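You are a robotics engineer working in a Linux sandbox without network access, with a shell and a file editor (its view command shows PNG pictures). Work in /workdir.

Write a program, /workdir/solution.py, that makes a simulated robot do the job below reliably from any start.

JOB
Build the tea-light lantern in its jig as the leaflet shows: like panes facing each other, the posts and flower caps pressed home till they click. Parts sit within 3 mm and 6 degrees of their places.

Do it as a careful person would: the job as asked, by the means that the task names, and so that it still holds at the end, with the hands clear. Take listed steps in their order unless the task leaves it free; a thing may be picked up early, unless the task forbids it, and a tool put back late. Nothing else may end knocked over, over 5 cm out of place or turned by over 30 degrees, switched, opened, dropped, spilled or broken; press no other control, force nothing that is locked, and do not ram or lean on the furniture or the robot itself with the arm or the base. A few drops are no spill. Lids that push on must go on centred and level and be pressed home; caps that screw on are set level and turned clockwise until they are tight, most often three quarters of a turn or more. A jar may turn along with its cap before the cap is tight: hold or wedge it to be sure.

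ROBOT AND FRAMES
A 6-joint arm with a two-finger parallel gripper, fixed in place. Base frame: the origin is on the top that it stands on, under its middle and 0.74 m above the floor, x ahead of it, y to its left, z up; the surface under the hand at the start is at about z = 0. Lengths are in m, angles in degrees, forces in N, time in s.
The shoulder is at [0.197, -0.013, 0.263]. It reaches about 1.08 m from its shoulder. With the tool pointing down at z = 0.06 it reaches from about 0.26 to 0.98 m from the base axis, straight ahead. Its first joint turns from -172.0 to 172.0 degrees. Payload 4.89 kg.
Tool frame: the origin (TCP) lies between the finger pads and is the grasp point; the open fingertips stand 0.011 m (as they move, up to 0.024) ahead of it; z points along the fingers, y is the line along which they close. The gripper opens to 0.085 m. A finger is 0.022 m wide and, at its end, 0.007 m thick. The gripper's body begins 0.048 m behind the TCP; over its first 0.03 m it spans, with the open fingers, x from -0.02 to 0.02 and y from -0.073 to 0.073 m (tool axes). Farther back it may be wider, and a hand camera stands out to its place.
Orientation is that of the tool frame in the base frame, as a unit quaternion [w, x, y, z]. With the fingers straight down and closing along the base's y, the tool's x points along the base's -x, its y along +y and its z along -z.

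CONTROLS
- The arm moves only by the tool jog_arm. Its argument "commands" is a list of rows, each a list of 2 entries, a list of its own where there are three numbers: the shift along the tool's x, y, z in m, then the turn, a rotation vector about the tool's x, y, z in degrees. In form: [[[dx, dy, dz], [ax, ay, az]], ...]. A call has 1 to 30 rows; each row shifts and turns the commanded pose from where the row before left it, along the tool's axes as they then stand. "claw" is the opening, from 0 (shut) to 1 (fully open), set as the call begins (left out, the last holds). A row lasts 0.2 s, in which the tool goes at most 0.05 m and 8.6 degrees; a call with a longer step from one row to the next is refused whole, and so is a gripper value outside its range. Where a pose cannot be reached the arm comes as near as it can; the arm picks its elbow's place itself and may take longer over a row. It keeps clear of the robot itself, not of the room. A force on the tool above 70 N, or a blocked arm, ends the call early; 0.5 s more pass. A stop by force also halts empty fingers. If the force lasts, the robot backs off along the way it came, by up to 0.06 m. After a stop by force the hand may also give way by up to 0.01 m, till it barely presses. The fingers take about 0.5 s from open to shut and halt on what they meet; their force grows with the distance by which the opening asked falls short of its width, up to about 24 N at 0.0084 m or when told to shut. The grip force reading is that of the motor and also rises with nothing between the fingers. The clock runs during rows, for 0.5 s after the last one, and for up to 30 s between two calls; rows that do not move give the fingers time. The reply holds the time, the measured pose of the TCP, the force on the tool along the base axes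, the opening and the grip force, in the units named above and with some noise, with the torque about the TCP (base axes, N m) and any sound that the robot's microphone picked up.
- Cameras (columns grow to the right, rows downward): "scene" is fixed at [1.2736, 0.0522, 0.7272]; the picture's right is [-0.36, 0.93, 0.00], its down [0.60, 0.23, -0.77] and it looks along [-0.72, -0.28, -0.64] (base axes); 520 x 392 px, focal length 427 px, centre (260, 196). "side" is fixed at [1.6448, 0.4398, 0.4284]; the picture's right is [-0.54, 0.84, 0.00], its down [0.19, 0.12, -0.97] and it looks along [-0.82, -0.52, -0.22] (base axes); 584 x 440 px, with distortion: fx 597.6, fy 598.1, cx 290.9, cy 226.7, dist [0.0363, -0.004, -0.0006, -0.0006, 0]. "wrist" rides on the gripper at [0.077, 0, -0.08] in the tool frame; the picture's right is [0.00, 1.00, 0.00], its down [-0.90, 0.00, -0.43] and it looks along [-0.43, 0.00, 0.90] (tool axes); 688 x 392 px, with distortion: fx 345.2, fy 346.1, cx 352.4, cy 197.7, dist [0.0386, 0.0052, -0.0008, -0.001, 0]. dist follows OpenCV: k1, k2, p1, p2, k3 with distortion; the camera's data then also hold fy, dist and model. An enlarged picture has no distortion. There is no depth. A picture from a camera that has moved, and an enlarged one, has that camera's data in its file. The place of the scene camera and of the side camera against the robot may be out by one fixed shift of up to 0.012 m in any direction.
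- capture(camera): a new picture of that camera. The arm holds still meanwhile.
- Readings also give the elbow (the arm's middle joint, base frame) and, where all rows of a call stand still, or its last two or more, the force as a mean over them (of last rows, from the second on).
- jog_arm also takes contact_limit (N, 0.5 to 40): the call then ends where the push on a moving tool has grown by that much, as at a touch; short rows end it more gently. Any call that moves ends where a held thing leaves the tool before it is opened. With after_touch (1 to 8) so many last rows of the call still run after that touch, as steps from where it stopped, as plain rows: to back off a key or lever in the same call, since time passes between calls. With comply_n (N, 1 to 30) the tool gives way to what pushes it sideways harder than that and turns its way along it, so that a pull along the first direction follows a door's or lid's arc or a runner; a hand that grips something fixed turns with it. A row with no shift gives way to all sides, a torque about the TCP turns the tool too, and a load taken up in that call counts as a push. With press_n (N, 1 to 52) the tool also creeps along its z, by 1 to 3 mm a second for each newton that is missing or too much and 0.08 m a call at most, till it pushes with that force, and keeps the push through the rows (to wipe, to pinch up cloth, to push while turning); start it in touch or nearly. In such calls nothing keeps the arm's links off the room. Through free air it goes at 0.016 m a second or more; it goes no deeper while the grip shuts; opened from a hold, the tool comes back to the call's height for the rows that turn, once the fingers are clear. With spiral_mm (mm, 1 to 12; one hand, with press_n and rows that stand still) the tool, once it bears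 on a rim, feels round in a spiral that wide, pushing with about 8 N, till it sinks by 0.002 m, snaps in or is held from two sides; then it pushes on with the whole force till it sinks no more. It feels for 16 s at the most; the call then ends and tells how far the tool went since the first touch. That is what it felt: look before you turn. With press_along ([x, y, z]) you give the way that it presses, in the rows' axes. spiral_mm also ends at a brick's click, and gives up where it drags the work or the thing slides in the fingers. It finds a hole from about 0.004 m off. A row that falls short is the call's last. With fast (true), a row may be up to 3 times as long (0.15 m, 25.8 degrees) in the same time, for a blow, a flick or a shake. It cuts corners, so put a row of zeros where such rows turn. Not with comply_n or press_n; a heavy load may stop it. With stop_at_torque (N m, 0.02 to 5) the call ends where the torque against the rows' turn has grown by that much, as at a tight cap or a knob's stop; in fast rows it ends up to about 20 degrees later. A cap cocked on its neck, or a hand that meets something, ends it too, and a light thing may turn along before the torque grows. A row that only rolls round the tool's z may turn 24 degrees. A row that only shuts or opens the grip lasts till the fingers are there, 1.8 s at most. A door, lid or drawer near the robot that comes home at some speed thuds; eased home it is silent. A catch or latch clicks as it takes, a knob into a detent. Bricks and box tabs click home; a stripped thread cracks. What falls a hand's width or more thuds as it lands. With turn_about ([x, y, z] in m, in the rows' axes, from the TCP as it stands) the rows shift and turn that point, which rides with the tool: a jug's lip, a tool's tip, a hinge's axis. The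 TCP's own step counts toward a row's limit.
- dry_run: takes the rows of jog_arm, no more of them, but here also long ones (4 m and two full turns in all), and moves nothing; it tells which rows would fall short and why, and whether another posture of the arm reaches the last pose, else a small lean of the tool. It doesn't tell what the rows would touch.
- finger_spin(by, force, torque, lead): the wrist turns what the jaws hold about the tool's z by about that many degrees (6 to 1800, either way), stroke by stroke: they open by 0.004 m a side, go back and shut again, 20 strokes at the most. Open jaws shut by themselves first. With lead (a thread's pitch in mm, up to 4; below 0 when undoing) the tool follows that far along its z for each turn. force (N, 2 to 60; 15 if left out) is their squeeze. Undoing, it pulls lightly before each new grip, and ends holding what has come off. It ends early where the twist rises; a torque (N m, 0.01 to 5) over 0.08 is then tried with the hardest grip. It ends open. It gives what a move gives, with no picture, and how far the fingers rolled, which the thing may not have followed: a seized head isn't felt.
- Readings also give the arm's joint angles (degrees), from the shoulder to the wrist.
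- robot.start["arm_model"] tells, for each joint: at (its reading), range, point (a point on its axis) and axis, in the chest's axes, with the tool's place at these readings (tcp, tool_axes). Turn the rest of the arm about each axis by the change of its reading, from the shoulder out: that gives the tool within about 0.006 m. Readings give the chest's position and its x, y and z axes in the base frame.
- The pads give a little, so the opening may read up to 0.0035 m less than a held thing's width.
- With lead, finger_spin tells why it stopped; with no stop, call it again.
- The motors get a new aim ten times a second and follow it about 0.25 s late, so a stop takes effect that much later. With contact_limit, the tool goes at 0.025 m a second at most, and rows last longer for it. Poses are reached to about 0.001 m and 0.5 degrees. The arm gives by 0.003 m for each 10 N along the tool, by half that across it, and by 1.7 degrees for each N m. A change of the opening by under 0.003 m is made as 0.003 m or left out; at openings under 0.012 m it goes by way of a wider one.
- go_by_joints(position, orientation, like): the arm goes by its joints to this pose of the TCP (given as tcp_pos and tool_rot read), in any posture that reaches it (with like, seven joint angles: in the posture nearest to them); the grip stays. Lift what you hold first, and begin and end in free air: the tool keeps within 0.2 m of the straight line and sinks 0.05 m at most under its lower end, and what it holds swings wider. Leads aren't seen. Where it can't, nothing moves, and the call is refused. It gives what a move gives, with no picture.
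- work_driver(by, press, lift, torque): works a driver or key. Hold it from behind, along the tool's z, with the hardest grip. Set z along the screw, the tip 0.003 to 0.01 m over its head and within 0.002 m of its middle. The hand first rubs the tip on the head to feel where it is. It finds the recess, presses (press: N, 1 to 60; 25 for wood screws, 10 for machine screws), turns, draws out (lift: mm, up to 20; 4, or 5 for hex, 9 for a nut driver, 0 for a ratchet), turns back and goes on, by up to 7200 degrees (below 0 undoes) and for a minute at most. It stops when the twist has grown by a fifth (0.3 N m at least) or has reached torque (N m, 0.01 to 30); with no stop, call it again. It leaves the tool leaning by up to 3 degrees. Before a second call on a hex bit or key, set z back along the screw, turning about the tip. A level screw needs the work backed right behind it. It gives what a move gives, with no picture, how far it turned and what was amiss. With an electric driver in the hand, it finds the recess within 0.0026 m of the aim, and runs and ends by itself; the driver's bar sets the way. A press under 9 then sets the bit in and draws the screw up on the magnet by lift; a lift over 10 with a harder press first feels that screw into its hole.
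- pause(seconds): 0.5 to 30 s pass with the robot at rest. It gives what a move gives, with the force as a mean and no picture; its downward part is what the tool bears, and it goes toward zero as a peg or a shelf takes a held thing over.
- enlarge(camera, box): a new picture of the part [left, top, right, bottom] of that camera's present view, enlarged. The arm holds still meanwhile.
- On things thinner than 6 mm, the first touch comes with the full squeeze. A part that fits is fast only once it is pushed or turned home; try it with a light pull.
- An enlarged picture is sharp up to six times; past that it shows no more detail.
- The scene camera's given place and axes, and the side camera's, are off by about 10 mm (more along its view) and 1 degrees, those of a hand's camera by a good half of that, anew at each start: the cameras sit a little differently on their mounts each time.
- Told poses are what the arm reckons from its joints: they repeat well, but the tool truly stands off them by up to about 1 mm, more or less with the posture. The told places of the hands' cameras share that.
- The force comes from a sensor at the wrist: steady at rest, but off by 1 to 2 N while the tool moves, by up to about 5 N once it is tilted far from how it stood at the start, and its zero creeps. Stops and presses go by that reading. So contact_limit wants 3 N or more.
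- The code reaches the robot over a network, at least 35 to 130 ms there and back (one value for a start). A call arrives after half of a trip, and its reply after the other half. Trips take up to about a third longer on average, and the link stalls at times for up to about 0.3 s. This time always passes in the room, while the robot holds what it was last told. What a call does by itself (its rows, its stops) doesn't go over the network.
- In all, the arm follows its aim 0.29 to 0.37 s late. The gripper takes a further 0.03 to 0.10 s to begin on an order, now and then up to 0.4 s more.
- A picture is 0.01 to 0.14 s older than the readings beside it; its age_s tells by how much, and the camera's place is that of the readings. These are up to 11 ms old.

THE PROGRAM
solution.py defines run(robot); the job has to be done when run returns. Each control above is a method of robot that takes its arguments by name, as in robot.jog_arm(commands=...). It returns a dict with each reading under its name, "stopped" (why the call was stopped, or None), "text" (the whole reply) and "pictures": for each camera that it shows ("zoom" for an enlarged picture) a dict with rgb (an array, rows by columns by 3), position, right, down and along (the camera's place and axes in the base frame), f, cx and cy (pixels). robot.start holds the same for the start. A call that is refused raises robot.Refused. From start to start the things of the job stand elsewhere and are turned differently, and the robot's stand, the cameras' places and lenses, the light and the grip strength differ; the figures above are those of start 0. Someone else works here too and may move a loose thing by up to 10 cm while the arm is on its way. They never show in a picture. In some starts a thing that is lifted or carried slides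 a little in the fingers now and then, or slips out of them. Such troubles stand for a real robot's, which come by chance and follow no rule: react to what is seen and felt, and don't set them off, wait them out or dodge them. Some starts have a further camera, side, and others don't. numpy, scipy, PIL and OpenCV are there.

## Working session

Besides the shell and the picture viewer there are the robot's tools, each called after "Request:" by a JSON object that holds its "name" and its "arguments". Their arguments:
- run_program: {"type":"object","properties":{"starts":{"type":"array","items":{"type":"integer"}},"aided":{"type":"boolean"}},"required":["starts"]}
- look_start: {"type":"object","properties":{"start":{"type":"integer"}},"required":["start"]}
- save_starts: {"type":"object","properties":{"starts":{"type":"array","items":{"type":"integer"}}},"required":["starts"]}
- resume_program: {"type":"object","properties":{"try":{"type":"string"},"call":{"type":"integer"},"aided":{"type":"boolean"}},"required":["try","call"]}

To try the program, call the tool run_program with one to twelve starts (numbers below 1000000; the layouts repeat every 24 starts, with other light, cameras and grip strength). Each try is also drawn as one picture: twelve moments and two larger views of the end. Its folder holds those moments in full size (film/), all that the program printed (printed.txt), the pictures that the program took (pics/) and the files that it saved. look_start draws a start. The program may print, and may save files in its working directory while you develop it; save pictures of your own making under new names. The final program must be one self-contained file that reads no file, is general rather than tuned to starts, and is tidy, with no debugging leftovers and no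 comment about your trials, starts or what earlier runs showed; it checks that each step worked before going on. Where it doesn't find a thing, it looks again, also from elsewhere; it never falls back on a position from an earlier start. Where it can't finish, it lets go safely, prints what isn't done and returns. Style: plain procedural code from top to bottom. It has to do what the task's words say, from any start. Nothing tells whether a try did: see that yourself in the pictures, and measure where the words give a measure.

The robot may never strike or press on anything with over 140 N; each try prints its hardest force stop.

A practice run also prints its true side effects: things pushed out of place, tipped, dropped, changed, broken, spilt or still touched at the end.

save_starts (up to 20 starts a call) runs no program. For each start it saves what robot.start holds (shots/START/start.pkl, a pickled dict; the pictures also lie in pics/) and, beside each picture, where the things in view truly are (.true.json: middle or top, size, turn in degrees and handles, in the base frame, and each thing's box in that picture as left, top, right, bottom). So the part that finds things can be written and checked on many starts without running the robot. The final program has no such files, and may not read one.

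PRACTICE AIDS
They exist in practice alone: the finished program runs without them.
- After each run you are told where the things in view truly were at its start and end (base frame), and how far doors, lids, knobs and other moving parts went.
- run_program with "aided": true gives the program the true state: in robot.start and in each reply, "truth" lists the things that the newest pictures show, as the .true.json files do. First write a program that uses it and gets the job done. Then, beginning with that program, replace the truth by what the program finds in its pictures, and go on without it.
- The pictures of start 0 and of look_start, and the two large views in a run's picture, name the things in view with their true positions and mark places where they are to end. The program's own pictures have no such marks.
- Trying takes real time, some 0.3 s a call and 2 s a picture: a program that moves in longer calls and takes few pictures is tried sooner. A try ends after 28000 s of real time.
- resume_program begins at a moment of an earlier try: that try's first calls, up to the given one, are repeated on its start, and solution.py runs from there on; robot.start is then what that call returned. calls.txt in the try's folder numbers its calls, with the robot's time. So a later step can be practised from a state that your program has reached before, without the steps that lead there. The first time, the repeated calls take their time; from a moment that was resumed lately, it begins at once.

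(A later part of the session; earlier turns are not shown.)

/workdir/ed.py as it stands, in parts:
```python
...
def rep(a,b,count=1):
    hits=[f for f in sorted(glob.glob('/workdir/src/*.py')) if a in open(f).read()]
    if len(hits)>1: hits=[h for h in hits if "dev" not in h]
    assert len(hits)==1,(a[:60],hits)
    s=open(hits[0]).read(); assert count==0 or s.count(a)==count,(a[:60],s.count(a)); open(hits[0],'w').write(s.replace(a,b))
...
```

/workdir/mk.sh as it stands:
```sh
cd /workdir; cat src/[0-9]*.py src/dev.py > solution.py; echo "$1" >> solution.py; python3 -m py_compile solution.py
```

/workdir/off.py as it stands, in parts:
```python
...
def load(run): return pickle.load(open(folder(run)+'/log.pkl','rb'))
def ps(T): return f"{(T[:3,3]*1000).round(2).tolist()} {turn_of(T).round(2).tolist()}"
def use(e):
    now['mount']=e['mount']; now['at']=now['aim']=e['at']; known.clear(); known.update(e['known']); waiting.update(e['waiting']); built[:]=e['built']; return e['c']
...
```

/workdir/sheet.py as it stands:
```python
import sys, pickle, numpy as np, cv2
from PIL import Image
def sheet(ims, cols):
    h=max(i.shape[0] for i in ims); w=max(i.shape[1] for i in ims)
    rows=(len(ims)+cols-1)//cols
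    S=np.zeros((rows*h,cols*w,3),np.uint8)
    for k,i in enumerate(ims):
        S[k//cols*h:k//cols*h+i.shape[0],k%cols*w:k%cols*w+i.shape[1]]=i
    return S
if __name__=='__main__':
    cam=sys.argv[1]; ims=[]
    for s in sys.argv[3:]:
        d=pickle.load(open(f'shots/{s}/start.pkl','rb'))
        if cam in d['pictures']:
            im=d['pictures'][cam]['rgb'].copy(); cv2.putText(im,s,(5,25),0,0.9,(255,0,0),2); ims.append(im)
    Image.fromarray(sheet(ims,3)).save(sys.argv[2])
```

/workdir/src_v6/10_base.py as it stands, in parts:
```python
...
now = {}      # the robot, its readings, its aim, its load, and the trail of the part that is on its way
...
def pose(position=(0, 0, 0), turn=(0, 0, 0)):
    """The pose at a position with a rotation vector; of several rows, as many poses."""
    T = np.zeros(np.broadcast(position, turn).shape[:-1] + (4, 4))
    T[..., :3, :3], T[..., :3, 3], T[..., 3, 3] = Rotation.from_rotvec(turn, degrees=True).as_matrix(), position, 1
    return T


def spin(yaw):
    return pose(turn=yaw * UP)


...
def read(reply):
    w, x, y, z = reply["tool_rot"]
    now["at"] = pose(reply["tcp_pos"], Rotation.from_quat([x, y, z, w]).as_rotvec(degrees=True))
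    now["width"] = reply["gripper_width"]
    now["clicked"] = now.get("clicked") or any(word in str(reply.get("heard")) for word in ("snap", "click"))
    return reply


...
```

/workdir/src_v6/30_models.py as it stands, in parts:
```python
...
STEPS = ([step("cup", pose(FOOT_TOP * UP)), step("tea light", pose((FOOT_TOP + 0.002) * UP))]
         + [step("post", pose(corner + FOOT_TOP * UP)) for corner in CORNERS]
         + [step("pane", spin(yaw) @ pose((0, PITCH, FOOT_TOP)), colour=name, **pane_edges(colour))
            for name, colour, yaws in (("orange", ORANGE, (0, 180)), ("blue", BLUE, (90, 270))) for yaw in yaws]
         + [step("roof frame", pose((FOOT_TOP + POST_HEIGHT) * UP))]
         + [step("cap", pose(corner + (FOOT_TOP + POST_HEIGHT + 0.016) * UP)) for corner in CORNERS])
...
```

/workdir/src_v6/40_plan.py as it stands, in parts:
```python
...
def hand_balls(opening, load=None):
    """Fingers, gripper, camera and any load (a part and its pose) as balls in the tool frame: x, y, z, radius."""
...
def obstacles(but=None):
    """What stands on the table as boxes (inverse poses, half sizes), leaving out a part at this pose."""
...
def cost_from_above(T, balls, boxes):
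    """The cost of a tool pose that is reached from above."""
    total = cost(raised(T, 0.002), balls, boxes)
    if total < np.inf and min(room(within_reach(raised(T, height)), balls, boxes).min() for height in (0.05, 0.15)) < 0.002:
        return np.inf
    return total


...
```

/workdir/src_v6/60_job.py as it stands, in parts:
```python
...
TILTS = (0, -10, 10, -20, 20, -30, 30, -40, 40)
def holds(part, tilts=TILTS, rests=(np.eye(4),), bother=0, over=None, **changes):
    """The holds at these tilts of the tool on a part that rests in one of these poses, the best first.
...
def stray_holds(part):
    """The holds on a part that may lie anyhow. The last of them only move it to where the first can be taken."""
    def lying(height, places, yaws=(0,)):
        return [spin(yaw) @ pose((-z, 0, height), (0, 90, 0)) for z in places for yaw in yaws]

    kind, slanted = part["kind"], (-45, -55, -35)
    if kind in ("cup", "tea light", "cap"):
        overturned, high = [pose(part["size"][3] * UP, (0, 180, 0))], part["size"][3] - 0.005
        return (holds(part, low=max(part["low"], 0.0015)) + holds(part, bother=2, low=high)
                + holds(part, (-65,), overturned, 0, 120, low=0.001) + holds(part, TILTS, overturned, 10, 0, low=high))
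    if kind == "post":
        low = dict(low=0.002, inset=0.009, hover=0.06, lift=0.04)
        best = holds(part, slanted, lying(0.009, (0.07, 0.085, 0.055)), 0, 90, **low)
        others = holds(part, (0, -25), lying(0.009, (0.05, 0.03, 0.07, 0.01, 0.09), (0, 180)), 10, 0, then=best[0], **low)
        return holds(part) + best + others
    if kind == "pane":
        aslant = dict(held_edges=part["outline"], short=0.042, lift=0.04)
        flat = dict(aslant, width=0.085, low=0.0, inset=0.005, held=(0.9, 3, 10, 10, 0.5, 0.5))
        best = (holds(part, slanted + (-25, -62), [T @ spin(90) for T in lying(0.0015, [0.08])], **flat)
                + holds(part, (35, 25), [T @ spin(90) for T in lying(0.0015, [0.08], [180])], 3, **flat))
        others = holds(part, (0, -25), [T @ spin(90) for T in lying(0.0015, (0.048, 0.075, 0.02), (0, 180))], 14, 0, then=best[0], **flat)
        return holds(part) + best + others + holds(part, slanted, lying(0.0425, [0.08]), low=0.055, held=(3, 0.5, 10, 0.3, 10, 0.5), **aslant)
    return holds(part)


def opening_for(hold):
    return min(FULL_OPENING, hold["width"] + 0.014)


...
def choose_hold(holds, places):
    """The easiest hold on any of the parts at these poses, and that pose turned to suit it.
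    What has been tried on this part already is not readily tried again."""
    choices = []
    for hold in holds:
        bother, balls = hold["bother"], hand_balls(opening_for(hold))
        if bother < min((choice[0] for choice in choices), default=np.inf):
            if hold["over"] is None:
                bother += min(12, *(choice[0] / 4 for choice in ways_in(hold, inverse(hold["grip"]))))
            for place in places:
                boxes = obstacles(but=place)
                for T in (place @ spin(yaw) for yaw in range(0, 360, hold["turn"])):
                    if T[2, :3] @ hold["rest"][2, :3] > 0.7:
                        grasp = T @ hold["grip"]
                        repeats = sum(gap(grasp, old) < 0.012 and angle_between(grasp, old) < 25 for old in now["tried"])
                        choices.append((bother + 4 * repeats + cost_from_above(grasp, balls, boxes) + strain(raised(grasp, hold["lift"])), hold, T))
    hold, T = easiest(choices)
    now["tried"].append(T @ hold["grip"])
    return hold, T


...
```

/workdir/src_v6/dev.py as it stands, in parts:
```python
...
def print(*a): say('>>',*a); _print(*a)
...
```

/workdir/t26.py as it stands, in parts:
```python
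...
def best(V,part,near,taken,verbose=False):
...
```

Request:
{"name": "run_program", "arguments": {"starts": [90,91,92,93,94,95,96,97], "aided": true}}

```text
start 90: the program ran to its end; ended at 1017 s after 628 calls; force stops 0; side effects: none; picture: runs/043_start90/film.png
truly, at the start (base frame, m): brass cup middle [0.418, -0.444, 0.006], turned -3.0 degrees; pink tea light middle [0.372, -0.236, 0.008], turned 118.0 degrees; orange pane middle [0.333, -0.771, 0.054], turned -66.0 degrees; blue pane middle [0.379, -0.876, 0.054], turned -66.0 degrees; orange pane middle [0.431, -0.853, 0.054], turned -66.0 degrees; blue pane middle [0.385, -0.748, 0.054], turned -66.0 degrees; roof frame middle [0.307, -0.358, 0.011], turned 2.0 degrees; corner post middle [0.085, -0.722, 0.068], turned -81.0 degrees; corner post middle [0.094, -0.776, 0.068], turned -81.0 degrees; corner post middle [0.103, -0.83, 0.068], turned -81.0 degrees; corner post middle [0.111, -0.885, 0.068], turned -81.0 degrees; flower cap middle [0.25, -0.132, 0.026], turned -98.0 degrees; flower cap middle [0.302, -0.139, 0.026], turned -48.0 degrees; flower cap middle [0.353, -0.146, 0.026], turned 2.0 degrees; flower cap middle [0.405, -0.153, 0.026], turned 52.0 degrees; leaflet middle [0.62, -0.468, 0.133], turned -93.0 degrees
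truly, at the end (base frame, m): brass cup middle [0.286, -0.551, 0.033], turned -16.0 degrees; pink tea light middle [0.285, -0.55, 0.037], turned 57.0 degrees; orange pane middle [0.284, -0.502, 0.075], turned 0.0 degrees; blue pane middle [0.333, -0.551, 0.075], turned -90.0 degrees; orange pane middle [0.284, -0.598, 0.075], turned 180.0 degrees; blue pane middle [0.236, -0.55, 0.075], turned -90.0 degrees; roof frame middle [0.284, -0.551, 0.136], turned 0.0 degrees; corner post middle [0.236, -0.598, 0.075], turned -90.0 degrees; corner post middle [0.237, -0.502, 0.075], turned 0.0 degrees; corner post middle [0.333, -0.503, 0.075], turned -90.0 degrees; corner post middle [0.332, -0.599, 0.075], turned -90.0 degrees; flower cap middle [0.332, -0.599, 0.144], turned -105.0 degrees; flower cap middle [0.236, -0.599, 0.144], turned -56.0 degrees; flower cap middle [0.236, -0.503, 0.144], turned -64.0 degrees; flower cap middle [0.332, -0.503, 0.144], turned 29.0 degrees; lantern foot middle [0.285, -0.55, 0.02], turned -90.0 degrees
The post: DEV drop.
The post: it has to be put down and taken anew.
The post: it slipped out of the fingers.
The pane: DEV drop.
The cap: DEV drop.
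The cap: the fingers met something on their way down.
The cap: the fingers met something on their way down.
The cap: the fingers met something on their way down.
The lantern is built.

start 91: the program ran to its end; ended at 907 s after 518 calls; force stops 0; side effects: none; picture: runs/043_start91/film.png
truly, at the start (base frame, m): brass cup middle [0.541, 0.485, 0.006], turned -15.0 degrees; pink tea light middle [0.708, 0.445, 0.008], turned 95.0 degrees; orange pane middle [0.462, -0.024, 0.054], turned -125.0 degrees; blue pane middle [0.396, -0.118, 0.054], turned -125.0 degrees; orange pane middle [0.442, -0.151, 0.054], turned -125.0 degrees; blue pane middle [0.508, -0.057, 0.054], turned -125.0 degrees; roof frame middle [0.785, 0.331, 0.011], turned 73.0 degrees; corner post middle [0.383, 0.152, 0.068], turned -117.0 degrees; corner post middle [0.358, 0.103, 0.068], turned -117.0 degrees; corner post middle [0.333, 0.054, 0.068], turned -117.0 degrees; corner post middle [0.308, 0.005, 0.068], turned -117.0 degrees; flower cap middle [0.831, 0.501, 0.026], turned -139.0 degrees; flower cap middle [0.865, 0.461, 0.026], turned -89.0 degrees; flower cap middle [0.899, 0.422, 0.026], turned -39.0 degrees; flower cap middle [0.933, 0.383, 0.026], turned 11.0 degrees
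truly, at the end (base frame, m): brass cup middle [0.591, 0.189, 0.033], turned -45.0 degrees; pink tea light middle [0.591, 0.188, 0.037], turned 55.0 degrees; orange pane middle [0.557, 0.222, 0.075], turned -135.0 degrees; blue pane middle [0.624, 0.221, 0.075], turned -45.0 degrees; orange pane middle [0.624, 0.153, 0.075], turned 45.0 degrees; blue pane middle [0.556, 0.153, 0.075], turned -45.0 degrees; roof frame middle [0.591, 0.188, 0.136], turned 45.0 degrees; corner post middle [0.591, 0.255, 0.075], turned -135.0 degrees; corner post middle [0.523, 0.188, 0.075], turned -45.0 degrees; corner post middle [0.59, 0.12, 0.075], turned -135.0 degrees; corner post middle [0.658, 0.187, 0.075], turned -45.0 degrees; flower cap middle [0.592, 0.255, 0.144], turned -166.0 degrees; flower cap middle [0.523, 0.188, 0.144], turned -89.0 degrees; flower cap middle [0.659, 0.187, 0.144], turned -65.0 degrees; flower cap middle [0.591, 0.12, 0.144], turned -14.0 degrees; lantern foot middle [0.59, 0.188, 0.02], turned -135.0 degrees
The post: DEV drop.
The post: it has to be put down and taken anew.
The pane: DEV drop.
The pane: the fingers did not close on it.
The pane: the fingers met something on their way down.
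The pane: it has to be put down and taken anew.
The cap: DEV drop.
The lantern is built.

start 92: the program ran to its end; ended at 631 s after 344 calls; force stops 0; side effects: none; picture: runs/043_start92/film.png
truly, at the start (base frame, m): brass cup middle [0.43, 0.313, 0.006], turned 99.0 degrees; pink tea light middle [0.689, 0.122, 0.008], turned 3.0 degrees; orange pane middle [0.482, 0.076, 0.054], turned -133.0 degrees; blue pane middle [0.404, -0.009, 0.054], turned -133.0 degrees; orange pane middle [0.446, -0.047, 0.054], turned -133.0 degrees; blue pane middle [0.524, 0.037, 0.054], turned -133.0 degrees; roof frame middle [0.835, 0.284, 0.011], turned -133.0 degrees; corner post middle [0.406, 0.176, 0.068], turned -157.0 degrees; corner post middle [0.355, 0.155, 0.068], turned -157.0 degrees; corner post middle [0.305, 0.134, 0.068], turned -157.0 degrees; corner post middle [0.254, 0.112, 0.068], turned -157.0 degrees; flower cap middle [0.725, 0.529, 0.026], turned -170.0 degrees; flower cap middle [0.733, 0.478, 0.026], turned -120.0 degrees; flower cap middle [0.742, 0.427, 0.026], turned -70.0 degrees; flower cap middle [0.751, 0.375, 0.026], turned -20.0 degrees; post stand middle [0.33, 0.144, 0.01], turned -157.0 degrees
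truly, at the end (base frame, m): brass cup middle [0.59, 0.187, 0.033], turned 86.0 degrees; pink tea light middle [0.59, 0.187, 0.037], turned 4.0 degrees; orange pane middle [0.556, 0.222, 0.075], turned -135.0 degrees; blue pane middle [0.405, -0.01, 0.054], turned -133.0 degrees; orange pane middle [0.616, 0.122, 0.064], turned 135.0 degrees; blue pane middle [0.524, 0.037, 0.054], turned -133.0 degrees; roof frame middle [0.835, 0.284, 0.011], turned -133.0 degrees; corner post middle [0.59, 0.255, 0.075], turned -135.0 degrees; corner post middle [0.522, 0.187, 0.075], turned -135.0 degrees; corner post middle [0.59, 0.119, 0.075], turned -135.0 degrees; corner post middle [0.658, 0.187, 0.075], turned -135.0 degrees; flower cap middle [0.725, 0.529, 0.026], turned -170.0 degrees; flower cap middle [0.733, 0.478, 0.026], turned -120.0 degrees; flower cap middle [0.742, 0.427, 0.026], turned -70.0 degrees; flower cap middle [0.751, 0.375, 0.026], turned -20.0 degrees; lantern foot middle [0.59, 0.187, 0.02], turned -135.0 degrees
The post: DEV drop.
The post: it has to be put down and taken anew.
The post: it has to be put down and taken anew.
The pane: DEV drop.
The pane: the hand has no room or reach for it.
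The pane: the hand has no room or reach for it.
The pane: the hand has no room or reach for it.
The pane: the hand has no room or reach for it.
Stopped, as the pane could not be set in. Not done: pane, pane, pane, roof frame, cap, cap, cap, cap.

start 93: the program ran to its end; ended at 874 s after 441 calls; force stops 0; side effects: none; picture: runs/043_start93/film.png
truly, at the start (base frame, m): brass cup middle [0.665, -0.4, 0.006], turned -118.0 degrees; pink tea light middle [0.792, -0.019, 0.008], turned -12.0 degrees; orange pane middle [0.378, -0.364, 0.054], turned -174.0 degrees; blue pane middle [0.263, -0.377, 0.054], turned -174.0 degrees; orange pane middle [0.27, -0.434, 0.054], turned -174.0 degrees; blue pane middle [0.384, -0.421, 0.054], turned -174.0 degrees; roof frame middle [0.736, -0.262, 0.011], turned -167.0 degrees; corner post middle [0.419, -0.105, 0.068], turned -175.0 degrees; corner post middle [0.365, -0.11, 0.068], turned -175.0 degrees; corner post middle [0.31, -0.114, 0.068], turned -175.0 degrees; corner post middle [0.255, -0.119, 0.068], turned -175.0 degrees; flower cap middle [0.924, -0.181, 0.026], turned -143.0 degrees; flower cap middle [0.955, -0.223, 0.026], turned -93.0 degrees; flower cap middle [0.986, -0.265, 0.026], turned -43.0 degrees; flower cap middle [1.018, -0.306, 0.026], turned 7.0 degrees; pane stand middle [0.324, -0.399, 0.013], turned -174.0 degrees
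truly, at the end (base frame, m): brass cup middle [0.55, -0.285, 0.033], turned -118.0 degrees; pink tea light middle [0.55, -0.286, 0.037], turned -86.0 degrees; orange pane middle [0.55, -0.238, 0.075], turned -180.0 degrees; blue pane middle [0.263, -0.373, 0.054], turned -174.0 degrees; orange pane middle [0.34, -0.392, 0.055], turned -73.0 degrees; blue pane middle [0.384, -0.424, 0.054], turned -174.0 degrees; roof frame middle [0.736, -0.262, 0.011], turned -167.0 degrees; corner post middle [0.598, -0.237, 0.075], turned 180.0 degrees; corner post middle [0.502, -0.237, 0.075], turned 90.0 degrees; corner post middle [0.502, -0.333, 0.075], turned 180.0 degrees; corner post middle [0.598, -0.333, 0.075], turned 180.0 degrees; flower cap middle [0.924, -0.181, 0.026], turned -143.0 degrees; flower cap middle [0.955, -0.223, 0.026], turned -93.0 degrees; flower cap middle [0.986, -0.265, 0.026], turned -43.0 degrees; flower cap middle [1.018, -0.306, 0.026], turned 7.0 degrees; pane stand middle [0.324, -0.399, 0.013], turned -174.0 degrees
The post: DEV drop.
The post: it has to be put down and taken anew.
The post: it slipped out of the fingers.
The post: it has to be put down and taken anew.
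The post: it slipped out of the fingers.
The post: it has to be put down and taken anew.
The pane: DEV drop.
The pane: the hand has no room or reach for it.
The pane: the hand has no room or reach for it.
The pane: the hand has no room or reach for it.
The pane: the hand has no room or reach for it.
Stopped, as the pane could not be set in. Not done: pane, pane, pane, roof frame, cap, cap, cap, cap.

start 94: the program ran to its end; ended at 1182 s after 698 calls; force stops 0; side effects: none; picture: runs/043_start94/film.png
truly, at the start (base frame, m): brass cup middle [0.437, -0.432, 0.006], turned 28.0 degrees; pink tea light middle [0.789, -0.108, 0.008], turned -111.0 degrees; orange pane middle [0.306, -0.341, 0.054], turned -169.0 degrees; blue pane middle [0.193, -0.363, 0.054], turned -169.0 degrees; orange pane middle [0.204, -0.419, 0.054], turned -169.0 degrees; blue pane middle [0.317, -0.397, 0.054], turned -169.0 degrees; roof frame middle [0.74, -0.249, 0.011], turned -170.0 degrees; corner post middle [0.438, -0.128, 0.068], turned -169.0 degrees; corner post middle [0.384, -0.139, 0.068], turned -169.0 degrees; corner post middle [0.33, -0.15, 0.068], turned -169.0 degrees; corner post middle [0.276, -0.161, 0.068], turned -169.0 degrees; flower cap middle [0.927, -0.192, 0.026], turned -142.0 degrees; flower cap middle [0.959, -0.233, 0.026], turned -92.0 degrees; flower cap middle [0.991, -0.275, 0.026], turned -42.0 degrees; flower cap middle [1.023, -0.316, 0.026], turned 8.0 degrees; pane stand middle [0.255, -0.38, 0.013], turned -169.0 degrees
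truly, at the end (base frame, m): brass cup middle [0.549, -0.285, 0.033], turned 44.0 degrees; pink tea light middle [0.55, -0.285, 0.037], turned -155.0 degrees; orange pane middle [0.55, -0.333, 0.075], turned 0.0 degrees; blue pane middle [0.598, -0.285, 0.075], turned -90.0 degrees; orange pane middle [0.55, -0.237, 0.075], turned -180.0 degrees; blue pane middle [0.502, -0.286, 0.075], turned -90.0 degrees; roof frame middle [0.551, -0.285, 0.136], turned -180.0 degrees; corner post middle [0.502, -0.237, 0.075], turned -180.0 degrees; corner post middle [0.598, -0.237, 0.075], turned -180.0 degrees; corner post middle [0.502, -0.333, 0.075], turned -179.0 degrees; corner post middle [0.598, -0.333, 0.075], turned -180.0 degrees; flower cap middle [0.598, -0.237, 0.144], turned -164.0 degrees; flower cap middle [0.502, -0.238, 0.144], turned -149.0 degrees; flower cap middle [0.503, -0.334, 0.144], turned -80.0 degrees; flower cap middle [0.599, -0.333, 0.144], turned 16.0 degrees; lantern foot middle [0.55, -0.285, 0.02], turned -180.0 degrees
The post: DEV drop.
The post: it has to be put down and taken anew.
The pane: it would not go in.
The pane: DEV drop.
The pane: it has to be put down and taken anew.
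The cap: DEV drop.
The cap: it slipped out of the fingers.
The cap: the fingers did not close on it.
The cap: it has to be put down and taken anew.
The cap: it has to be put down and taken anew.
The cap: it has to be put down and taken anew.
The cap: it slipped out of the fingers.
The lantern is built.

start 95: the program ran to its end; ended at 909 s after 543 calls; force stops 0; side effects: none; picture: runs/043_start95/film.png
truly, at the start (base frame, m): brass cup middle [0.389, 0.247, 0.006], turned 153.0 degrees; pink tea light middle [0.548, 0.31, 0.008], turned -149.0 degrees; orange pane middle [0.526, -0.04, 0.054], turned -159.0 degrees; blue pane middle [0.419, -0.082, 0.054], turned -159.0 degrees; orange pane middle [0.44, -0.135, 0.054], turned -159.0 degrees; blue pane middle [0.547, -0.093, 0.054], turned -159.0 degrees; roof frame middle [0.811, 0.291, 0.011], turned -125.0 degrees; corner post middle [0.384, 0.086, 0.068], turned -119.0 degrees; corner post middle [0.357, 0.038, 0.068], turned -119.0 degrees; corner post middle [0.331, -0.01, 0.068], turned -119.0 degrees; corner post middle [0.304, -0.058, 0.068], turned -119.0 degrees; flower cap middle [0.814, 0.608, 0.026], turned -171.0 degrees; flower cap middle [0.822, 0.556, 0.026], turned -121.0 degrees; flower cap middle [0.83, 0.505, 0.026], turned -71.0 degrees; flower cap middle [0.838, 0.454, 0.026], turned -21.0 degrees; pane stand middle [0.483, -0.088, 0.013], turned -159.0 degrees
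truly, at the end (base frame, m): brass cup middle [0.591, 0.189, 0.033], turned 137.0 degrees; pink tea light middle [0.591, 0.188, 0.037], turned -146.0 degrees; orange pane middle [0.556, 0.221, 0.075], turned -134.0 degrees; blue pane middle [0.624, 0.222, 0.075], turned -44.0 degrees; orange pane middle [0.625, 0.154, 0.075], turned -134.0 degrees; blue pane middle [0.557, 0.153, 0.075], turned -44.0 degrees; roof frame middle [0.592, 0.187, 0.136], turned -135.0 degrees; corner post middle [0.59, 0.255, 0.075], turned -134.0 degrees; corner post middle [0.523, 0.187, 0.075], turned -44.0 degrees; corner post middle [0.591, 0.12, 0.075], turned -135.0 degrees; corner post middle [0.659, 0.188, 0.075], turned -44.0 degrees; flower cap middle [0.659, 0.188, 0.144], turned 151.0 degrees; flower cap middle [0.592, 0.12, 0.144], turned -145.0 degrees; flower cap middle [0.524, 0.187, 0.144], turned -117.0 degrees; flower cap middle [0.591, 0.255, 0.144], turned -44.0 degrees; lantern foot middle [0.591, 0.188, 0.02], turned -134.0 degrees
The post: DEV drop.
The post: it has to be put down and taken anew.
The pane: DEV drop.
The pane: it would not go in.
The cap: DEV drop.
The cap: it has to be put down and taken anew.
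The lantern is built.

start 96: the program ran to its end; ended at 994 s after 561 calls; force stops 0; side effects: none; picture: runs/043_start96/film.png
truly, at the start (base frame, m): brass cup middle [0.489, -0.433, 0.006], turned 7.0 degrees; pink tea light middle [0.929, -0.476, 0.008], turned -53.0 degrees; orange pane middle [0.347, -0.329, 0.054], turned -162.0 degrees; blue pane middle [0.238, -0.364, 0.054], turned -162.0 degrees; orange pane middle [0.255, -0.418, 0.054], turned -162.0 degrees; blue pane middle [0.364, -0.384, 0.054], turned -162.0 degrees; roof frame middle [0.777, -0.284, 0.011], turned -53.0 degrees; corner post middle [0.496, -0.146, 0.068], turned 163.0 degrees; corner post middle [0.443, -0.13, 0.068], turned 163.0 degrees; corner post middle [0.39, -0.114, 0.068], turned 163.0 degrees; corner post middle [0.338, -0.098, 0.068], turned 163.0 degrees; flower cap middle [0.935, -0.227, 0.026], turned 180.0 degrees; flower cap middle [0.935, -0.279, 0.026], turned -130.0 degrees; flower cap middle [0.935, -0.331, 0.026], turned -80.0 degrees; flower cap middle [0.935, -0.383, 0.026], turned -30.0 degrees; lantern foot middle [0.55, -0.285, 0.02], turned 180.0 degrees
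truly, at the end (base frame, m): brass cup middle [0.551, -0.287, 0.033], turned 21.0 degrees; pink tea light middle [0.55, -0.286, 0.037], turned -32.0 degrees; orange pane middle [0.551, -0.238, 0.075], turned 180.0 degrees; blue pane middle [0.598, -0.286, 0.075], turned -90.0 degrees; orange pane middle [0.55, -0.333, 0.075], turned 180.0 degrees; blue pane middle [0.502, -0.285, 0.075], turned -90.0 degrees; roof frame middle [0.551, -0.285, 0.136], turned -90.0 degrees; corner post middle [0.502, -0.333, 0.075], turned -180.0 degrees; corner post middle [0.503, -0.237, 0.075], turned 180.0 degrees; corner post middle [0.599, -0.238, 0.075], turned 180.0 degrees; corner post middle [0.598, -0.334, 0.075], turned 180.0 degrees; flower cap middle [0.599, -0.238, 0.144], turned 165.0 degrees; flower cap middle [0.503, -0.237, 0.144], turned -148.0 degrees; flower cap middle [0.599, -0.334, 0.144], turned -110.0 degrees; flower cap middle [0.503, -0.333, 0.144], turned -59.0 degrees; lantern foot middle [0.55, -0.285, 0.02], turned 180.0 degrees
The post: DEV drop.
The post: it has to be put down and taken anew.
The post: it has to be put down and taken anew.
The pane: DEV drop.
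The pane: it has to be put down and taken anew.
The cap: DEV drop.
The cap: it slipped out of the fingers.
The lantern is built.

start 97: the program ran to its end; ended at 1083 s after 599 calls; force stops 0; side effects: none; picture: runs/043_start97/film.png
truly, at the start (base frame, m): brass cup middle [0.801, -0.182, 0.006], turned 99.0 degrees; pink tea light middle [1.06, -0.29, 0.008], turned 101.0 degrees; orange pane middle [0.376, -0.397, 0.054], turned -173.0 degrees; blue pane middle [0.262, -0.411, 0.054], turned -173.0 degrees; orange pane middle [0.268, -0.468, 0.054], turned -173.0 degrees; blue pane middle [0.382, -0.454, 0.054], turned -173.0 degrees; roof frame middle [0.543, -0.081, 0.011], turned 176.0 degrees; corner post middle [0.402, -0.294, 0.068], turned -172.0 degrees; corner post middle [0.347, -0.302, 0.068], turned -172.0 degrees; corner post middle [0.293, -0.31, 0.068], turned -172.0 degrees; corner post middle [0.239, -0.317, 0.068], turned -172.0 degrees; flower cap middle [0.941, -0.238, 0.026], turned -180.0 degrees; flower cap middle [0.941, -0.29, 0.026], turned -130.0 degrees; flower cap middle [0.942, -0.342, 0.026], turned -80.0 degrees; flower cap middle [0.942, -0.394, 0.026], turned -30.0 degrees
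truly, at the end (base frame, m): brass cup middle [0.55, -0.286, 0.033], turned 85.0 degrees; pink tea light middle [0.55, -0.286, 0.037], turned 101.0 degrees; orange pane middle [0.55, -0.238, 0.075], turned 180.0 degrees; blue pane middle [0.597, -0.286, 0.075], turned -90.0 degrees; orange pane middle [0.55, -0.334, 0.075], turned -180.0 degrees; blue pane middle [0.502, -0.285, 0.075], turned -90.0 degrees; roof frame middle [0.55, -0.286, 0.136], turned 180.0 degrees; corner post middle [0.598, -0.238, 0.075], turned 180.0 degrees; corner post middle [0.502, -0.237, 0.075], turned 0.0 degrees; corner post middle [0.598, -0.334, 0.075], turned -180.0 degrees; corner post middle [0.502, -0.333, 0.075], turned 180.0 degrees; flower cap middle [0.599, -0.238, 0.144], turned 165.0 degrees; flower cap middle [0.503, -0.238, 0.144], turned -123.0 degrees; flower cap middle [0.502, -0.334, 0.144], turned -96.0 degrees; flower cap middle [0.598, -0.334, 0.144], turned -30.0 degrees; lantern foot middle [0.55, -0.286, 0.02], turned 180.0 degrees
The post: DEV drop.
The post: it has to be put down and taken anew.
The post: it has to be put down and taken anew.
The pane: DEV drop.
The pane: the fingers did not close on it.
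The pane: the hand has no room or reach for it.
The cap: DEV drop.
The cap: it has to be put down and taken anew.
The lantern is built.
```

```bash
cd /workdir && grep -h "slipped out" runs/0[23]*/printed.txt runs/04*/printed.txt | sort | uniq -c; for r in $(ls runs | sed 's/_start.*//' | sort -u | tail -22); do echo -n "$r n=$(ls -d runs/${r}_* | wc -l) built=$(grep -l 'is built' runs/${r}_*/printed.txt 2>/dev/null| wc -l) dev=$(cat runs/${r}_*/printed.txt | grep -c DEV) "; cat runs/${r}_*/printed.txt | grep slipped | cut -d: -f1 | sort | uniq -c | tr '\n' ' '; echo; done
```

```text
      5 The cap: it slipped out of the fingers.
      3 The cup: it slipped out of the fingers.
      3 The pane: it slipped out of the fingers.
     11 The post: it slipped out of the fingers.
      1 cap: the part slipped out of the fingers
      1 cup: the part slipped out of the fingers
022 n=1 built=0 dev=0 
023 n=4 built=0 dev=0 
024 n=12 built=8 dev=0       1 cap       1 cup 
025 n=6 built=0 dev=0 
026 n=3 built=0 dev=5 
027 n=3 built=2 dev=10 
028 n=4 built=3 dev=13       3 The post 
029 n=3 built=1 dev=14 
030 n=2 built=0 dev=3       1 The pane 
031 n=1 built=0 dev=0 
032 n=2 built=0 dev=0 
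033 n=12 built=12 dev=0       1 The cup       2 The pane       2 The post 
034 n=8 built=8 dev=0       3 The post 
035 n=8 built=6 dev=14 
036 n=12 built=12 dev=0       1 The cap 
037 n=12 built=11 dev=0       1 The cap       1 The cup 
038 n=4 built=3 dev=0       1 The cup 
039 n=1 built=0 dev=0 
040 n=6 built=4 dev=9 
041 n=1 built=0 dev=0 
042 n=5 built=5 dev=7 
043 n=8 built=6 dev=22       3 The cap       3 The post 
```

```bash
cd /workdir && python3 rep.py 043 92 93 | cut -c1-190 | tail -70; cat off.py
```

```text
pane  626 NOTE #105 stray 3 views [616.0,123.0] 0.52 [615.0,123.0,64.0] t 90 | true-est [0.3,1.3,0.2] t90
pane  626 >> The pane: the hand has no room or reach for it.
pane  626 >> Stopped,as the pane could not be set in. Not done: pane,pane,pane,roof frame,cap,cap,cap,cap.
== 043_start93
tea   102 set_in touch True [-0.3,-0.0,5.0] 60.4 [0.9,0.1,-0.2]
post  160 ! thud [0.4222,-0.1552,0.2667]
post  160 DROP from [364.0,-110.0,20.0]
post  160 [([0.598,-0.238,0.075],0),([0.423,-0.004,0.009],90),([0.31,-0.114,0.068],0),([0.255,-0.119,0.068],0),([0.337,-0.112,0.01],0)]
post  160 [([0.598,-0.238,0.075],0),([0.423,-0.004,0.009],90),([0.31,-0.114,0.068],0),([0.255,-0.119,0.068],0),([0.337,-0.112,0.01],0)]
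post  160 >> The post: DEV drop.
post  168 #34 is_seated [3.0,-1.9,0.0] [0.0,0.0,0.0] 0.13 
post  179 NOTE #37 stray 3 views [422.0,-155.0] 0.57 [423.0,-5.0,10.0] t 90 | true-est [-1.2,0.5,0.7] t90
post  206 NOTE #40 stray 3 views [423.0,-5.0] 0.63 [423.0,-5.0,10.0] t 90 | true-est [1.2,-0.4,0.4] t90
post  206 NOTE grip [431. -51.] tilt -45.0 low 0.002 roll -91 stretch 0.262 room [ 5. 74. 103.]
post  234 >> The post: it has to be put down and taken anew.
post  251 #41 is_seated [2.8,-3.0,0.0] [0.0,0.0,0.0] 0.14 
post  264 NOTE #44 stray 3 views [684.0,-52.0] 0.37 [693.0,-36.0,60.0] t 0 | true-est [1.5,-0.1,0.0] t0
post  286 NOTE #47 stray 3 views [693.0,-36.0] 0.53 [693.0,-36.0,60.0] t 0 | true-est [0.2,1.4,-0.1] t0
post  286 NOTE grip [693. -36.] tilt 0.0 low 0.061 roll -75 stretch 0.525 room [ 74. 115. 157.]
post  309 ! thud stopped in row 9: the held thing left the tool; the commande [0.5173,-0.2276,0.2669]
post  309 DROP from [693.0,-36.0,13.0]
post  309 [([0.598,-0.238,0.075],0),([0.551,-0.083,0.009],90),([0.31,-0.114,0.068],0),([0.255,-0.119,0.068],0)]
post  309 [([0.598,-0.238,0.075],0),([0.551,-0.083,0.009],90),([0.31,-0.114,0.068],0),([0.255,-0.119,0.068],0)]
post  309 >> The post: it slipped out of the fingers.
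post  315 #51 is_seated [-8.5,4.9,0.0] [0.0,0.0,0.0] 0.27 
post  329 NOTE #54 stray 3 views [517.0,-228.0] 0.62 [550.0,-83.0,10.0] t 90 | true-est [0.5,-0.9,0.2] t90
post  350 NOTE #57 stray 3 views [550.0,-83.0] 0.63 [550.0,-83.0,10.0] t 90 | true-est [1.5,-0.7,0.4] t90
post  350 NOTE grip [ 551. -131.] tilt -45.0 low 0.002 roll -95 stretch 0.386 room [ 6. 72. 106.]
post  369 >> The post: it has to be put down and taken anew.
post  388 #58 is_seated [2.2,-4.0,0.0] [0.0,0.0,0.0] 0.16 
post  399 NOTE #61 stray 3 views [684.0,-51.0] 0.35 [693.0,-35.0,60.0] t 0 | true-est [0.7,-0.2,0.1] t0
post  421 NOTE #64 stray 3 views [693.0,-35.0] 0.50 [693.0,-34.0,60.0] t 0 | true-est [0.3,0.7,-0.2] t0
post  421 NOTE grip [693. -35.] tilt 0.0 low 0.061 roll 104 stretch 0.526 room [ 74. 159. 167.]
post  444 ! thud stopped in row 10: the held thing left the tool; the command [0.5039,-0.2362,0.2671]
post  444 DROP from [693.0,-35.0,13.0]
post  444 [([0.598,-0.238,0.075],0),([0.611,-0.085,0.009],90),([0.31,-0.114,0.068],0),([0.255,-0.119,0.068],0)]
post  444 [([0.598,-0.238,0.075],0),([0.611,-0.085,0.009],90),([0.31,-0.114,0.068],0),([0.255,-0.119,0.068],0)]
post  444 >> The post: it slipped out of the fingers.
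post  450 #68 is_seated [2.3,-2.5,0.0] [0.0,0.0,0.0] 0.25 
post  460 NOTE #71 stray 3 views [504.0,-236.0] 0.52 [610.0,-85.0,9.0] t 91 | true-est [-0.1,-0.3,0.6] t90
post  484 NOTE #74 stray 3 views [610.0,-85.0] 0.66 [611.0,-85.0,9.0] t 90 | true-est [-0.5,-0.3,0.1] t90
post  484 NOTE grip [ 568. -105.] tilt -45.0 low 0.002 roll -26 stretch 0.641 room [ 4. 90. 100.]
post  508 >> The post: it has to be put down and taken anew.
post  524 #75 is_seated [-8.2,5.8,0.0] [0.0,0.0,0.0] 0.53 
post  540 NOTE #78 stray 3 views [684.0,-52.0] 0.43 [702.0,-51.0,60.0] t 0 | true-est [0.3,1.1,-0.1] t0
post  561 NOTE #81 stray 3 views [702.0,-51.0] 0.51 [702.0,-51.0,60.0] t 0 | true-est [-1.2,0.4,0.2] t0
post  561 NOTE grip [702. -51.] tilt 0.0 low 0.061 roll -108 stretch 0.535 room [ 74. 120. 149.]
post  620 #90 measure_load [0.0,0.0,0.0] [0.1,-0.1,0.0] 0.51 | true-est [-0.6,0.8,1.8] t0
pane  721 ! thud [0.426,-0.4009,0.26]
pane  721 DROP from [269.0,-434.0,6.0]
pane  721 [([0.55,-0.238,0.075],0),([0.263,-0.373,0.054],4),([0.34,-0.392,0.055],90),([0.384,-0.424,0.054],2),([0.324,-0.399,0.013],0)]
pane  721 [([0.55,-0.238,0.075],0),([0.263,-0.373,0.054],4),([0.34,-0.392,0.055],90),([0.384,-0.424,0.054],2),([0.324,-0.399,0.013],0)]
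pane  721 >> The pane: DEV drop.
pane  730 #108 is_seated [0.0,7.1,0.0] [0.0,0.0,0.4] 0.25 
pane  745 NOTE #111 stray 3 views [426.0,-401.0] 0.78 [339.0,-392.0,56.0] t 90 | true-est [0.7,-0.6,-1.4] t90
pane  759 NOTE #114 stray 3 views [339.0,-392.0] 0.80 [339.0,-392.0,55.0] t 90 | true-est [0.2,0.1,-1.3] t90
pane  759 >> The pane: the hand has no room or reach for it.
pane  772 #115 is_seated [0.0,6.4,0.0] [0.0,0.0,0.4] 0.21 
pane  783 NOTE #118 stray 3 views [384.0,-378.0] 0.69 [338.0,-392.0,56.0] t 90 | true-est [-0.7,-0.3,1.5] t90
pane  796 NOTE #121 stray 3 views [338.0,-392.0] 0.74 [339.0,-392.0,55.0] t 90 | true-est [0.1,-0.0,-1.5] t90
pane  796 >> The pane: the hand has no room or reach for it.
pane  805 #122 is_seated [0.0,7.1,0.0] [0.0,0.0,0.3] 0.18 
pane  821 NOTE #125 stray 3 views [384.0,-378.0] 0.79 [339.0,-392.0,56.0] t 90 | true-est [0.7,-0.5,-1.4] t90
pane  835 NOTE #128 stray 3 views [339.0,-392.0] 0.77 [339.0,-392.0,56.0] t 89 | true-est [0.7,-0.5,-0.8] t90
pane  835 >> The pane: the hand has no room or reach for it.
pane  843 #129 is_seated [0.0,6.8,0.0] [0.0,0.0,1.1] 0.43 
pane  854 NOTE #132 stray 3 views [385.0,-378.0] 0.81 [339.0,-392.0,56.0] t 89 | true-est [0.8,-0.3,-1.4] t90
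pane  869 NOTE #135 stray 3 views [339.0,-392.0] 0.83 [339.0,-392.0,56.0] t 90 | true-est [0.7,0.3,1.3] t90
pane  869 >> The pane: the hand has no room or reach for it.
pane  869 >> Stopped,as the pane could not be set in. Not done: pane,pane,pane,roof frame,cap,cap,cap,cap.
import glob,sys,pickle
exec(''.join(open(f).read() for f in sorted(glob.glob('/workdir/src/[0-9]*.py'))))
from sheet import sheet
from PIL import Image
def folder(run):
    r,_,s=str(run).partition('s'); return glob.glob(f'/workdir/runs/{int(r):03d}_start{s or chr(42)}')[0]
def load(run): return pickle.load(open(folder(run)+'/log.pkl','rb'))
def ps(T): return f"{(T[:3,3]*1000).round(2).tolist()} {turn_of(T).round(2).tolist()}"
def use(e):
    now['mount']=e['mount']; now['at']=now['aim']=e['at']; known.clear(); known.update(e['known']); waiting.update(e['waiting']); built[:]=e['built']; return e['c']
def draw(v,T,E,k=1,col=(0,255,0),im=None):
    if im is None: im=cv2.resize(v['rgb'],None,fx=k,fy=k,interpolation=cv2.INTER_CUBIC)
    if E.shape[1]>12: E=placed(T,E); P=E[:,:3]; P=P[(np.sum(E[:,9:12]*(lens(v)[:3,3]-P),1)>=0)&((np.sum(E[:,12:15]*(lens(v)[:3,3]-P),1)>=0)|(E.shape[1]==15))]
    else: P=carry(T,E)
    for x,y in (project(v,P)+.5)*k-.5:
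        if abs(x)<1e4 and abs(y)<1e4: cv2.circle(im,(int(round(x*16)),int(round(y*16))),14,col,-1,cv2.LINE_AA,4)
    return im
def show(ims,cols=2,w=1400):
    S=sheet(ims,cols)
    if S.shape[1]>w: S=cv2.resize(S,None,fx=w/S.shape[1],fy=w/S.shape[1],interpolation=cv2.INTER_AREA)
    Image.fromarray(S).save('/workdir/pics/a.png')
def dims(V,make,p0,T,free='xyc',reaches=(.002,.001,.0007)):
    p=np.array(p0,float); ax=['xyzabc'.index(c) for c in free]
    for reach in reaches:
        F=[find_edges(v,lens(v),placed(T,make(*p)),reach) for v in V]
        def mv(x):
            c=np.zeros(6); c[ax]=x[:len(ax)]; return T@pose(c[:3]/1000,c[3:]),p+x[len(ax):]/1000
        def f(x):
            M,q=mv(x); E=make(*q)
            return np.concatenate([np.sum((project(v,carry(M,E[r,:3]))-px)*a,1)/sc*1000 for v,(r,px,a,sc,_) in zip(V,F)]+[.01*x])
        r=least_squares(f,np.zeros(len(ax)+len(p)),loss='cauchy',f_scale=.2); T,p=mv(r.x)
    return T,(p*1000).round(2),np.mean(abs(r.fun)<.3).round(2)
def pic(e,tag=''):
    v=use(e); im=draw(v,e['found'],e['model']) if 'found' in e else v['rgb'].copy()
    cv2.putText(im,f"{tag} {e['tag']}",(5,20),0,0.6,(255,0,0),2); return im
if __name__=='__main__':
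    ims=[]; cols=int(sys.argv[1])
    for a in sys.argv[2:]:
        if ':' in a: r,a=a.split(':'); L=load(r)
        ims.append(pic(L[int(a)],f'{r}:{a}'))
    show(ims,cols)
```

```bash
cd /workdir && cat > t48.py <<'E'
from off import *
for run in ('43s92','43s93'):
    L=load(run); e=[e for e in L if 'stray' in e][-1]; use(e); now.update(tried=[],load=None)
    part=STEPS[e['k']]; T=e['stray']; print(run,ps(T),T[2,:3].round(2))
    def lying(height, places, yaws=(0,)):
        return [spin(yaw) @ pose((-z, 0, height), (0, 90, 0)) for z in places for yaw in yaws]
    aslant = dict(held_edges=part["outline"], short=0.042, lift=0.04)
    for low in (.055,.07):
      H=holds(part,TILTS,lying(.0425,(.048,.025,.071),(0,180)),14,0,low=low,**aslant)
      ok=[]
      for h in H:
        now['tried']=[]
        try: hh,TT=choose_hold([h],[T]); G=TT@hh['grip']; ok.append((h['tilt'],round(h['bother'],1),round(cost_from_above(G,hand_balls(opening_for(h)),obstacles(but=T)),1)))
        except Trouble: pass
      print(low,ok[:12],len(ok))
E
python3 t48.py; python3 off.py 2 43s92:105 43s93:135
```

```text
43s92 [581.23, 88.62, 63.57] [-99.97, -49.31, -105.29] [ 0.99  0.13 -0.  ]
0.055 [(np.float64(0.0), np.float64(16.0), np.float64(0.5)), (np.float64(0.0), np.float64(16.5), np.float64(0.3)), (np.float64(-10.0), np.float64(17.2), np.float64(0.3)), (np.float64(-10.0), np.float64(17.8), np.float64(1.0)), (np.float64(10.0), np.float64(17.2), np.float64(1.2)), (np.float64(10.0), np.float64(17.8), np.float64(0.1)), (np.float64(-20.0), np.float64(18.5), np.float64(0.8)), (np.float64(-20.0), np.float64(19.0), np.float64(2.2)), (np.float64(20.0), np.float64(18.5), np.float64(2.4)), (np.float64(20.0), np.float64(19.0), np.float64(0.7)), (np.float64(-30.0), np.float64(19.8), np.float64(2.7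)), (np.float64(-30.0), np.float64(20.2), np.float64(3.7))] 14
0.07 [(np.float64(0.0), np.float64(16.0), np.float64(0.4)), (np.float64(0.0), np.float64(16.5), np.float64(0.2)), (np.float64(-10.0), np.float64(17.2), np.float64(0.3)), (np.float64(-10.0), np.float64(17.8), np.float64(0.7)), (np.float64(10.0), np.float64(17.2), np.float64(0.9)), (np.float64(10.0), np.float64(17.8), np.float64(0.1)), (np.float64(-20.0), np.float64(18.5), np.float64(0.4)), (np.float64(-20.0), np.float64(19.0), np.float64(1.7)), (np.float64(20.0), np.float64(18.5), np.float64(1.9)), (np.float64(20.0), np.float64(19.0), np.float64(0.3)), (np.float64(-30.0), np.float64(19.8), np.float64(1.1)), (np.float64(-30.0), np.float64(20.2), np.float64(3.2))] 16
43s93 [292.88, -406.46, 55.42] [-49.39, 75.97, -24.54] [-0.66 -0.75  0.01]
0.055 [] 0
0.07 [] 0
```

View /workdir/pics/a.png

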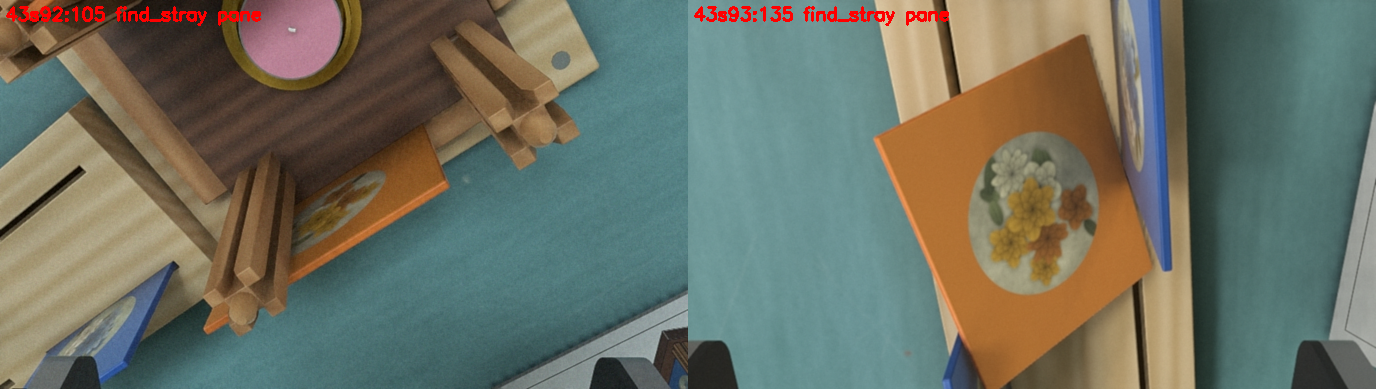

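```bash
cd /workdir && cat ed.py && python3 - <<'E'
from ed import *
rep('''        return holds(part) + best + others + holds(part, slanted, lying(0.0425, [0.08]), low=0.055, held=(3, 0.5, 10, 0.3, 10, 0.5), **aslant)
''','''        on_edge = lying(0.0425, (0.048, 0.025, 0.071), (0, 180)) + [pose((0, 0, 0.096), (0, 180, 0)), np.eye(4)]
        others += holds(part, TILTS, on_edge, 14, 0, then=best[0], low=0.062, **aslant)
        best += holds(part, slanted, lying(0.0425, [0.08]), low=0.055, held=(3, 0.5, 10, 0.3, 10, 0.5), **aslant)
        return holds(part) + best + others
''')
rep('''hold["rest"][2, :3] > 0.7:''','''hold["rest"][2, :3] > 0.5:''')
E
cat > t48.py <<'E'
from off import *
import time
for f in sorted(glob.glob('runs/0[234]*/log.pkl')):
    if int(f[5:8])<28: continue
    try: L=pickle.load(open(f,'rb'))
    except Exception: continue
    out=open(f.replace('log.pkl','printed.txt')).read()
    if 'pane: the hand has no room' not in out: continue
    E=[e for e in L if 'stray' in e and 'pane' in e['tag']]
    if not E: continue
    e=E[-1]; use(e); now.update(tried=[],load=None)
    part=STEPS[e['k']]; T=e['stray']; print(f,ps(T),T[2,:3].round(2)); t=time.time()
    try:
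        h,TT=choose_hold(stray_holds(part),[T]); G=TT@h['grip']; print('   ',h['tilt'],h['bother'],h['over'],h['width'],G[:3,2].round(2),round(cost_from_above(G,hand_balls(opening_for(h)),obstacles(but=T)),1),round(time.time()-t,1))
    except Trouble: print('    none')
E
python3 t48.py
```

```text
import glob
def rep(a,b,count=1):
    hits=[f for f in sorted(glob.glob('/workdir/src/*.py')) if a in open(f).read()]
    if len(hits)>1: hits=[h for h in hits if "dev" not in h]
    assert len(hits)==1,(a[:60],hits)
    s=open(hits[0]).read(); assert count==0 or s.count(a)==count,(a[:60],s.count(a)); open(hits[0],'w').write(s.replace(a,b))
def redef(name,new):
    import re
    for f in sorted(glob.glob('/workdir/src/[0-9]*.py')):
        s=open(f).read(); m=re.search(r'^def '+name+r'\(.*?(?=^\S|\Z)',s,re.S|re.M)
        if m:
            tail=m.group(0)[len(m.group(0).rstrip('\n')):]
            open(f,'w').write(s[:m.start()]+(new.strip('\n')+tail if new.strip() else '')+s[m.end():]); return
    raise KeyError(name)
runs/030_start32/log.pkl [227.32, -241.01, 29.91] [-4.83, 59.09, -160.21] [-0.   -0.65  0.76]
    -55.0 2.25 90 0.018 [-0.01  0.09 -1.  ] 1.5 0.1
runs/030_start33/log.pkl [412.05, -277.4, 1.45] [-0.15, 127.05, 127.37] [-0.  1.  0.]
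    none
runs/035_start47/log.pkl [545.23, 95.43, 1.51] [85.67, -33.07, -34.19] [-0.01  1.   -0.  ]
    -35.0 1.25 None 0.085 [ 0.38  0.43 -0.82] 6.7 0.1
runs/035_start60/log.pkl [690.99, -367.52, 27.34] [85.79, 31.81, 31.4] [-0.  1.  0.]
    none
runs/043_start92/log.pkl [581.23, 88.62, 63.57] [-99.97, -49.31, -105.29] [ 0.99  0.13 -0.  ]
    0.0 16.0 0 0.003 [ 0.09 -0.09 -0.99] 0.5 0.1
runs/043_start93/log.pkl [292.88, -406.46, 55.42] [-49.39, 75.97, -24.54] [-0.66 -0.75  0.01]
    -10.0 15.25 0 0.003 [ 0.06 -0.76 -0.65] 1.2 0.1
runs/043_start97/log.pkl [778.3, -160.52, 1.71] [29.81, -110.46, -110.41] [-0.  1. -0.]
    -45.0 0.0 None 0.085 [ 0.36 -0.61 -0.71] 2.8 0.1
```

```bash
cd /workdir && bash mk.sh "DROPS={3:.5,7:.6}; ONLY=[0,1,2,3,4,5,6,7,8]"
```

```text
(no output)
```

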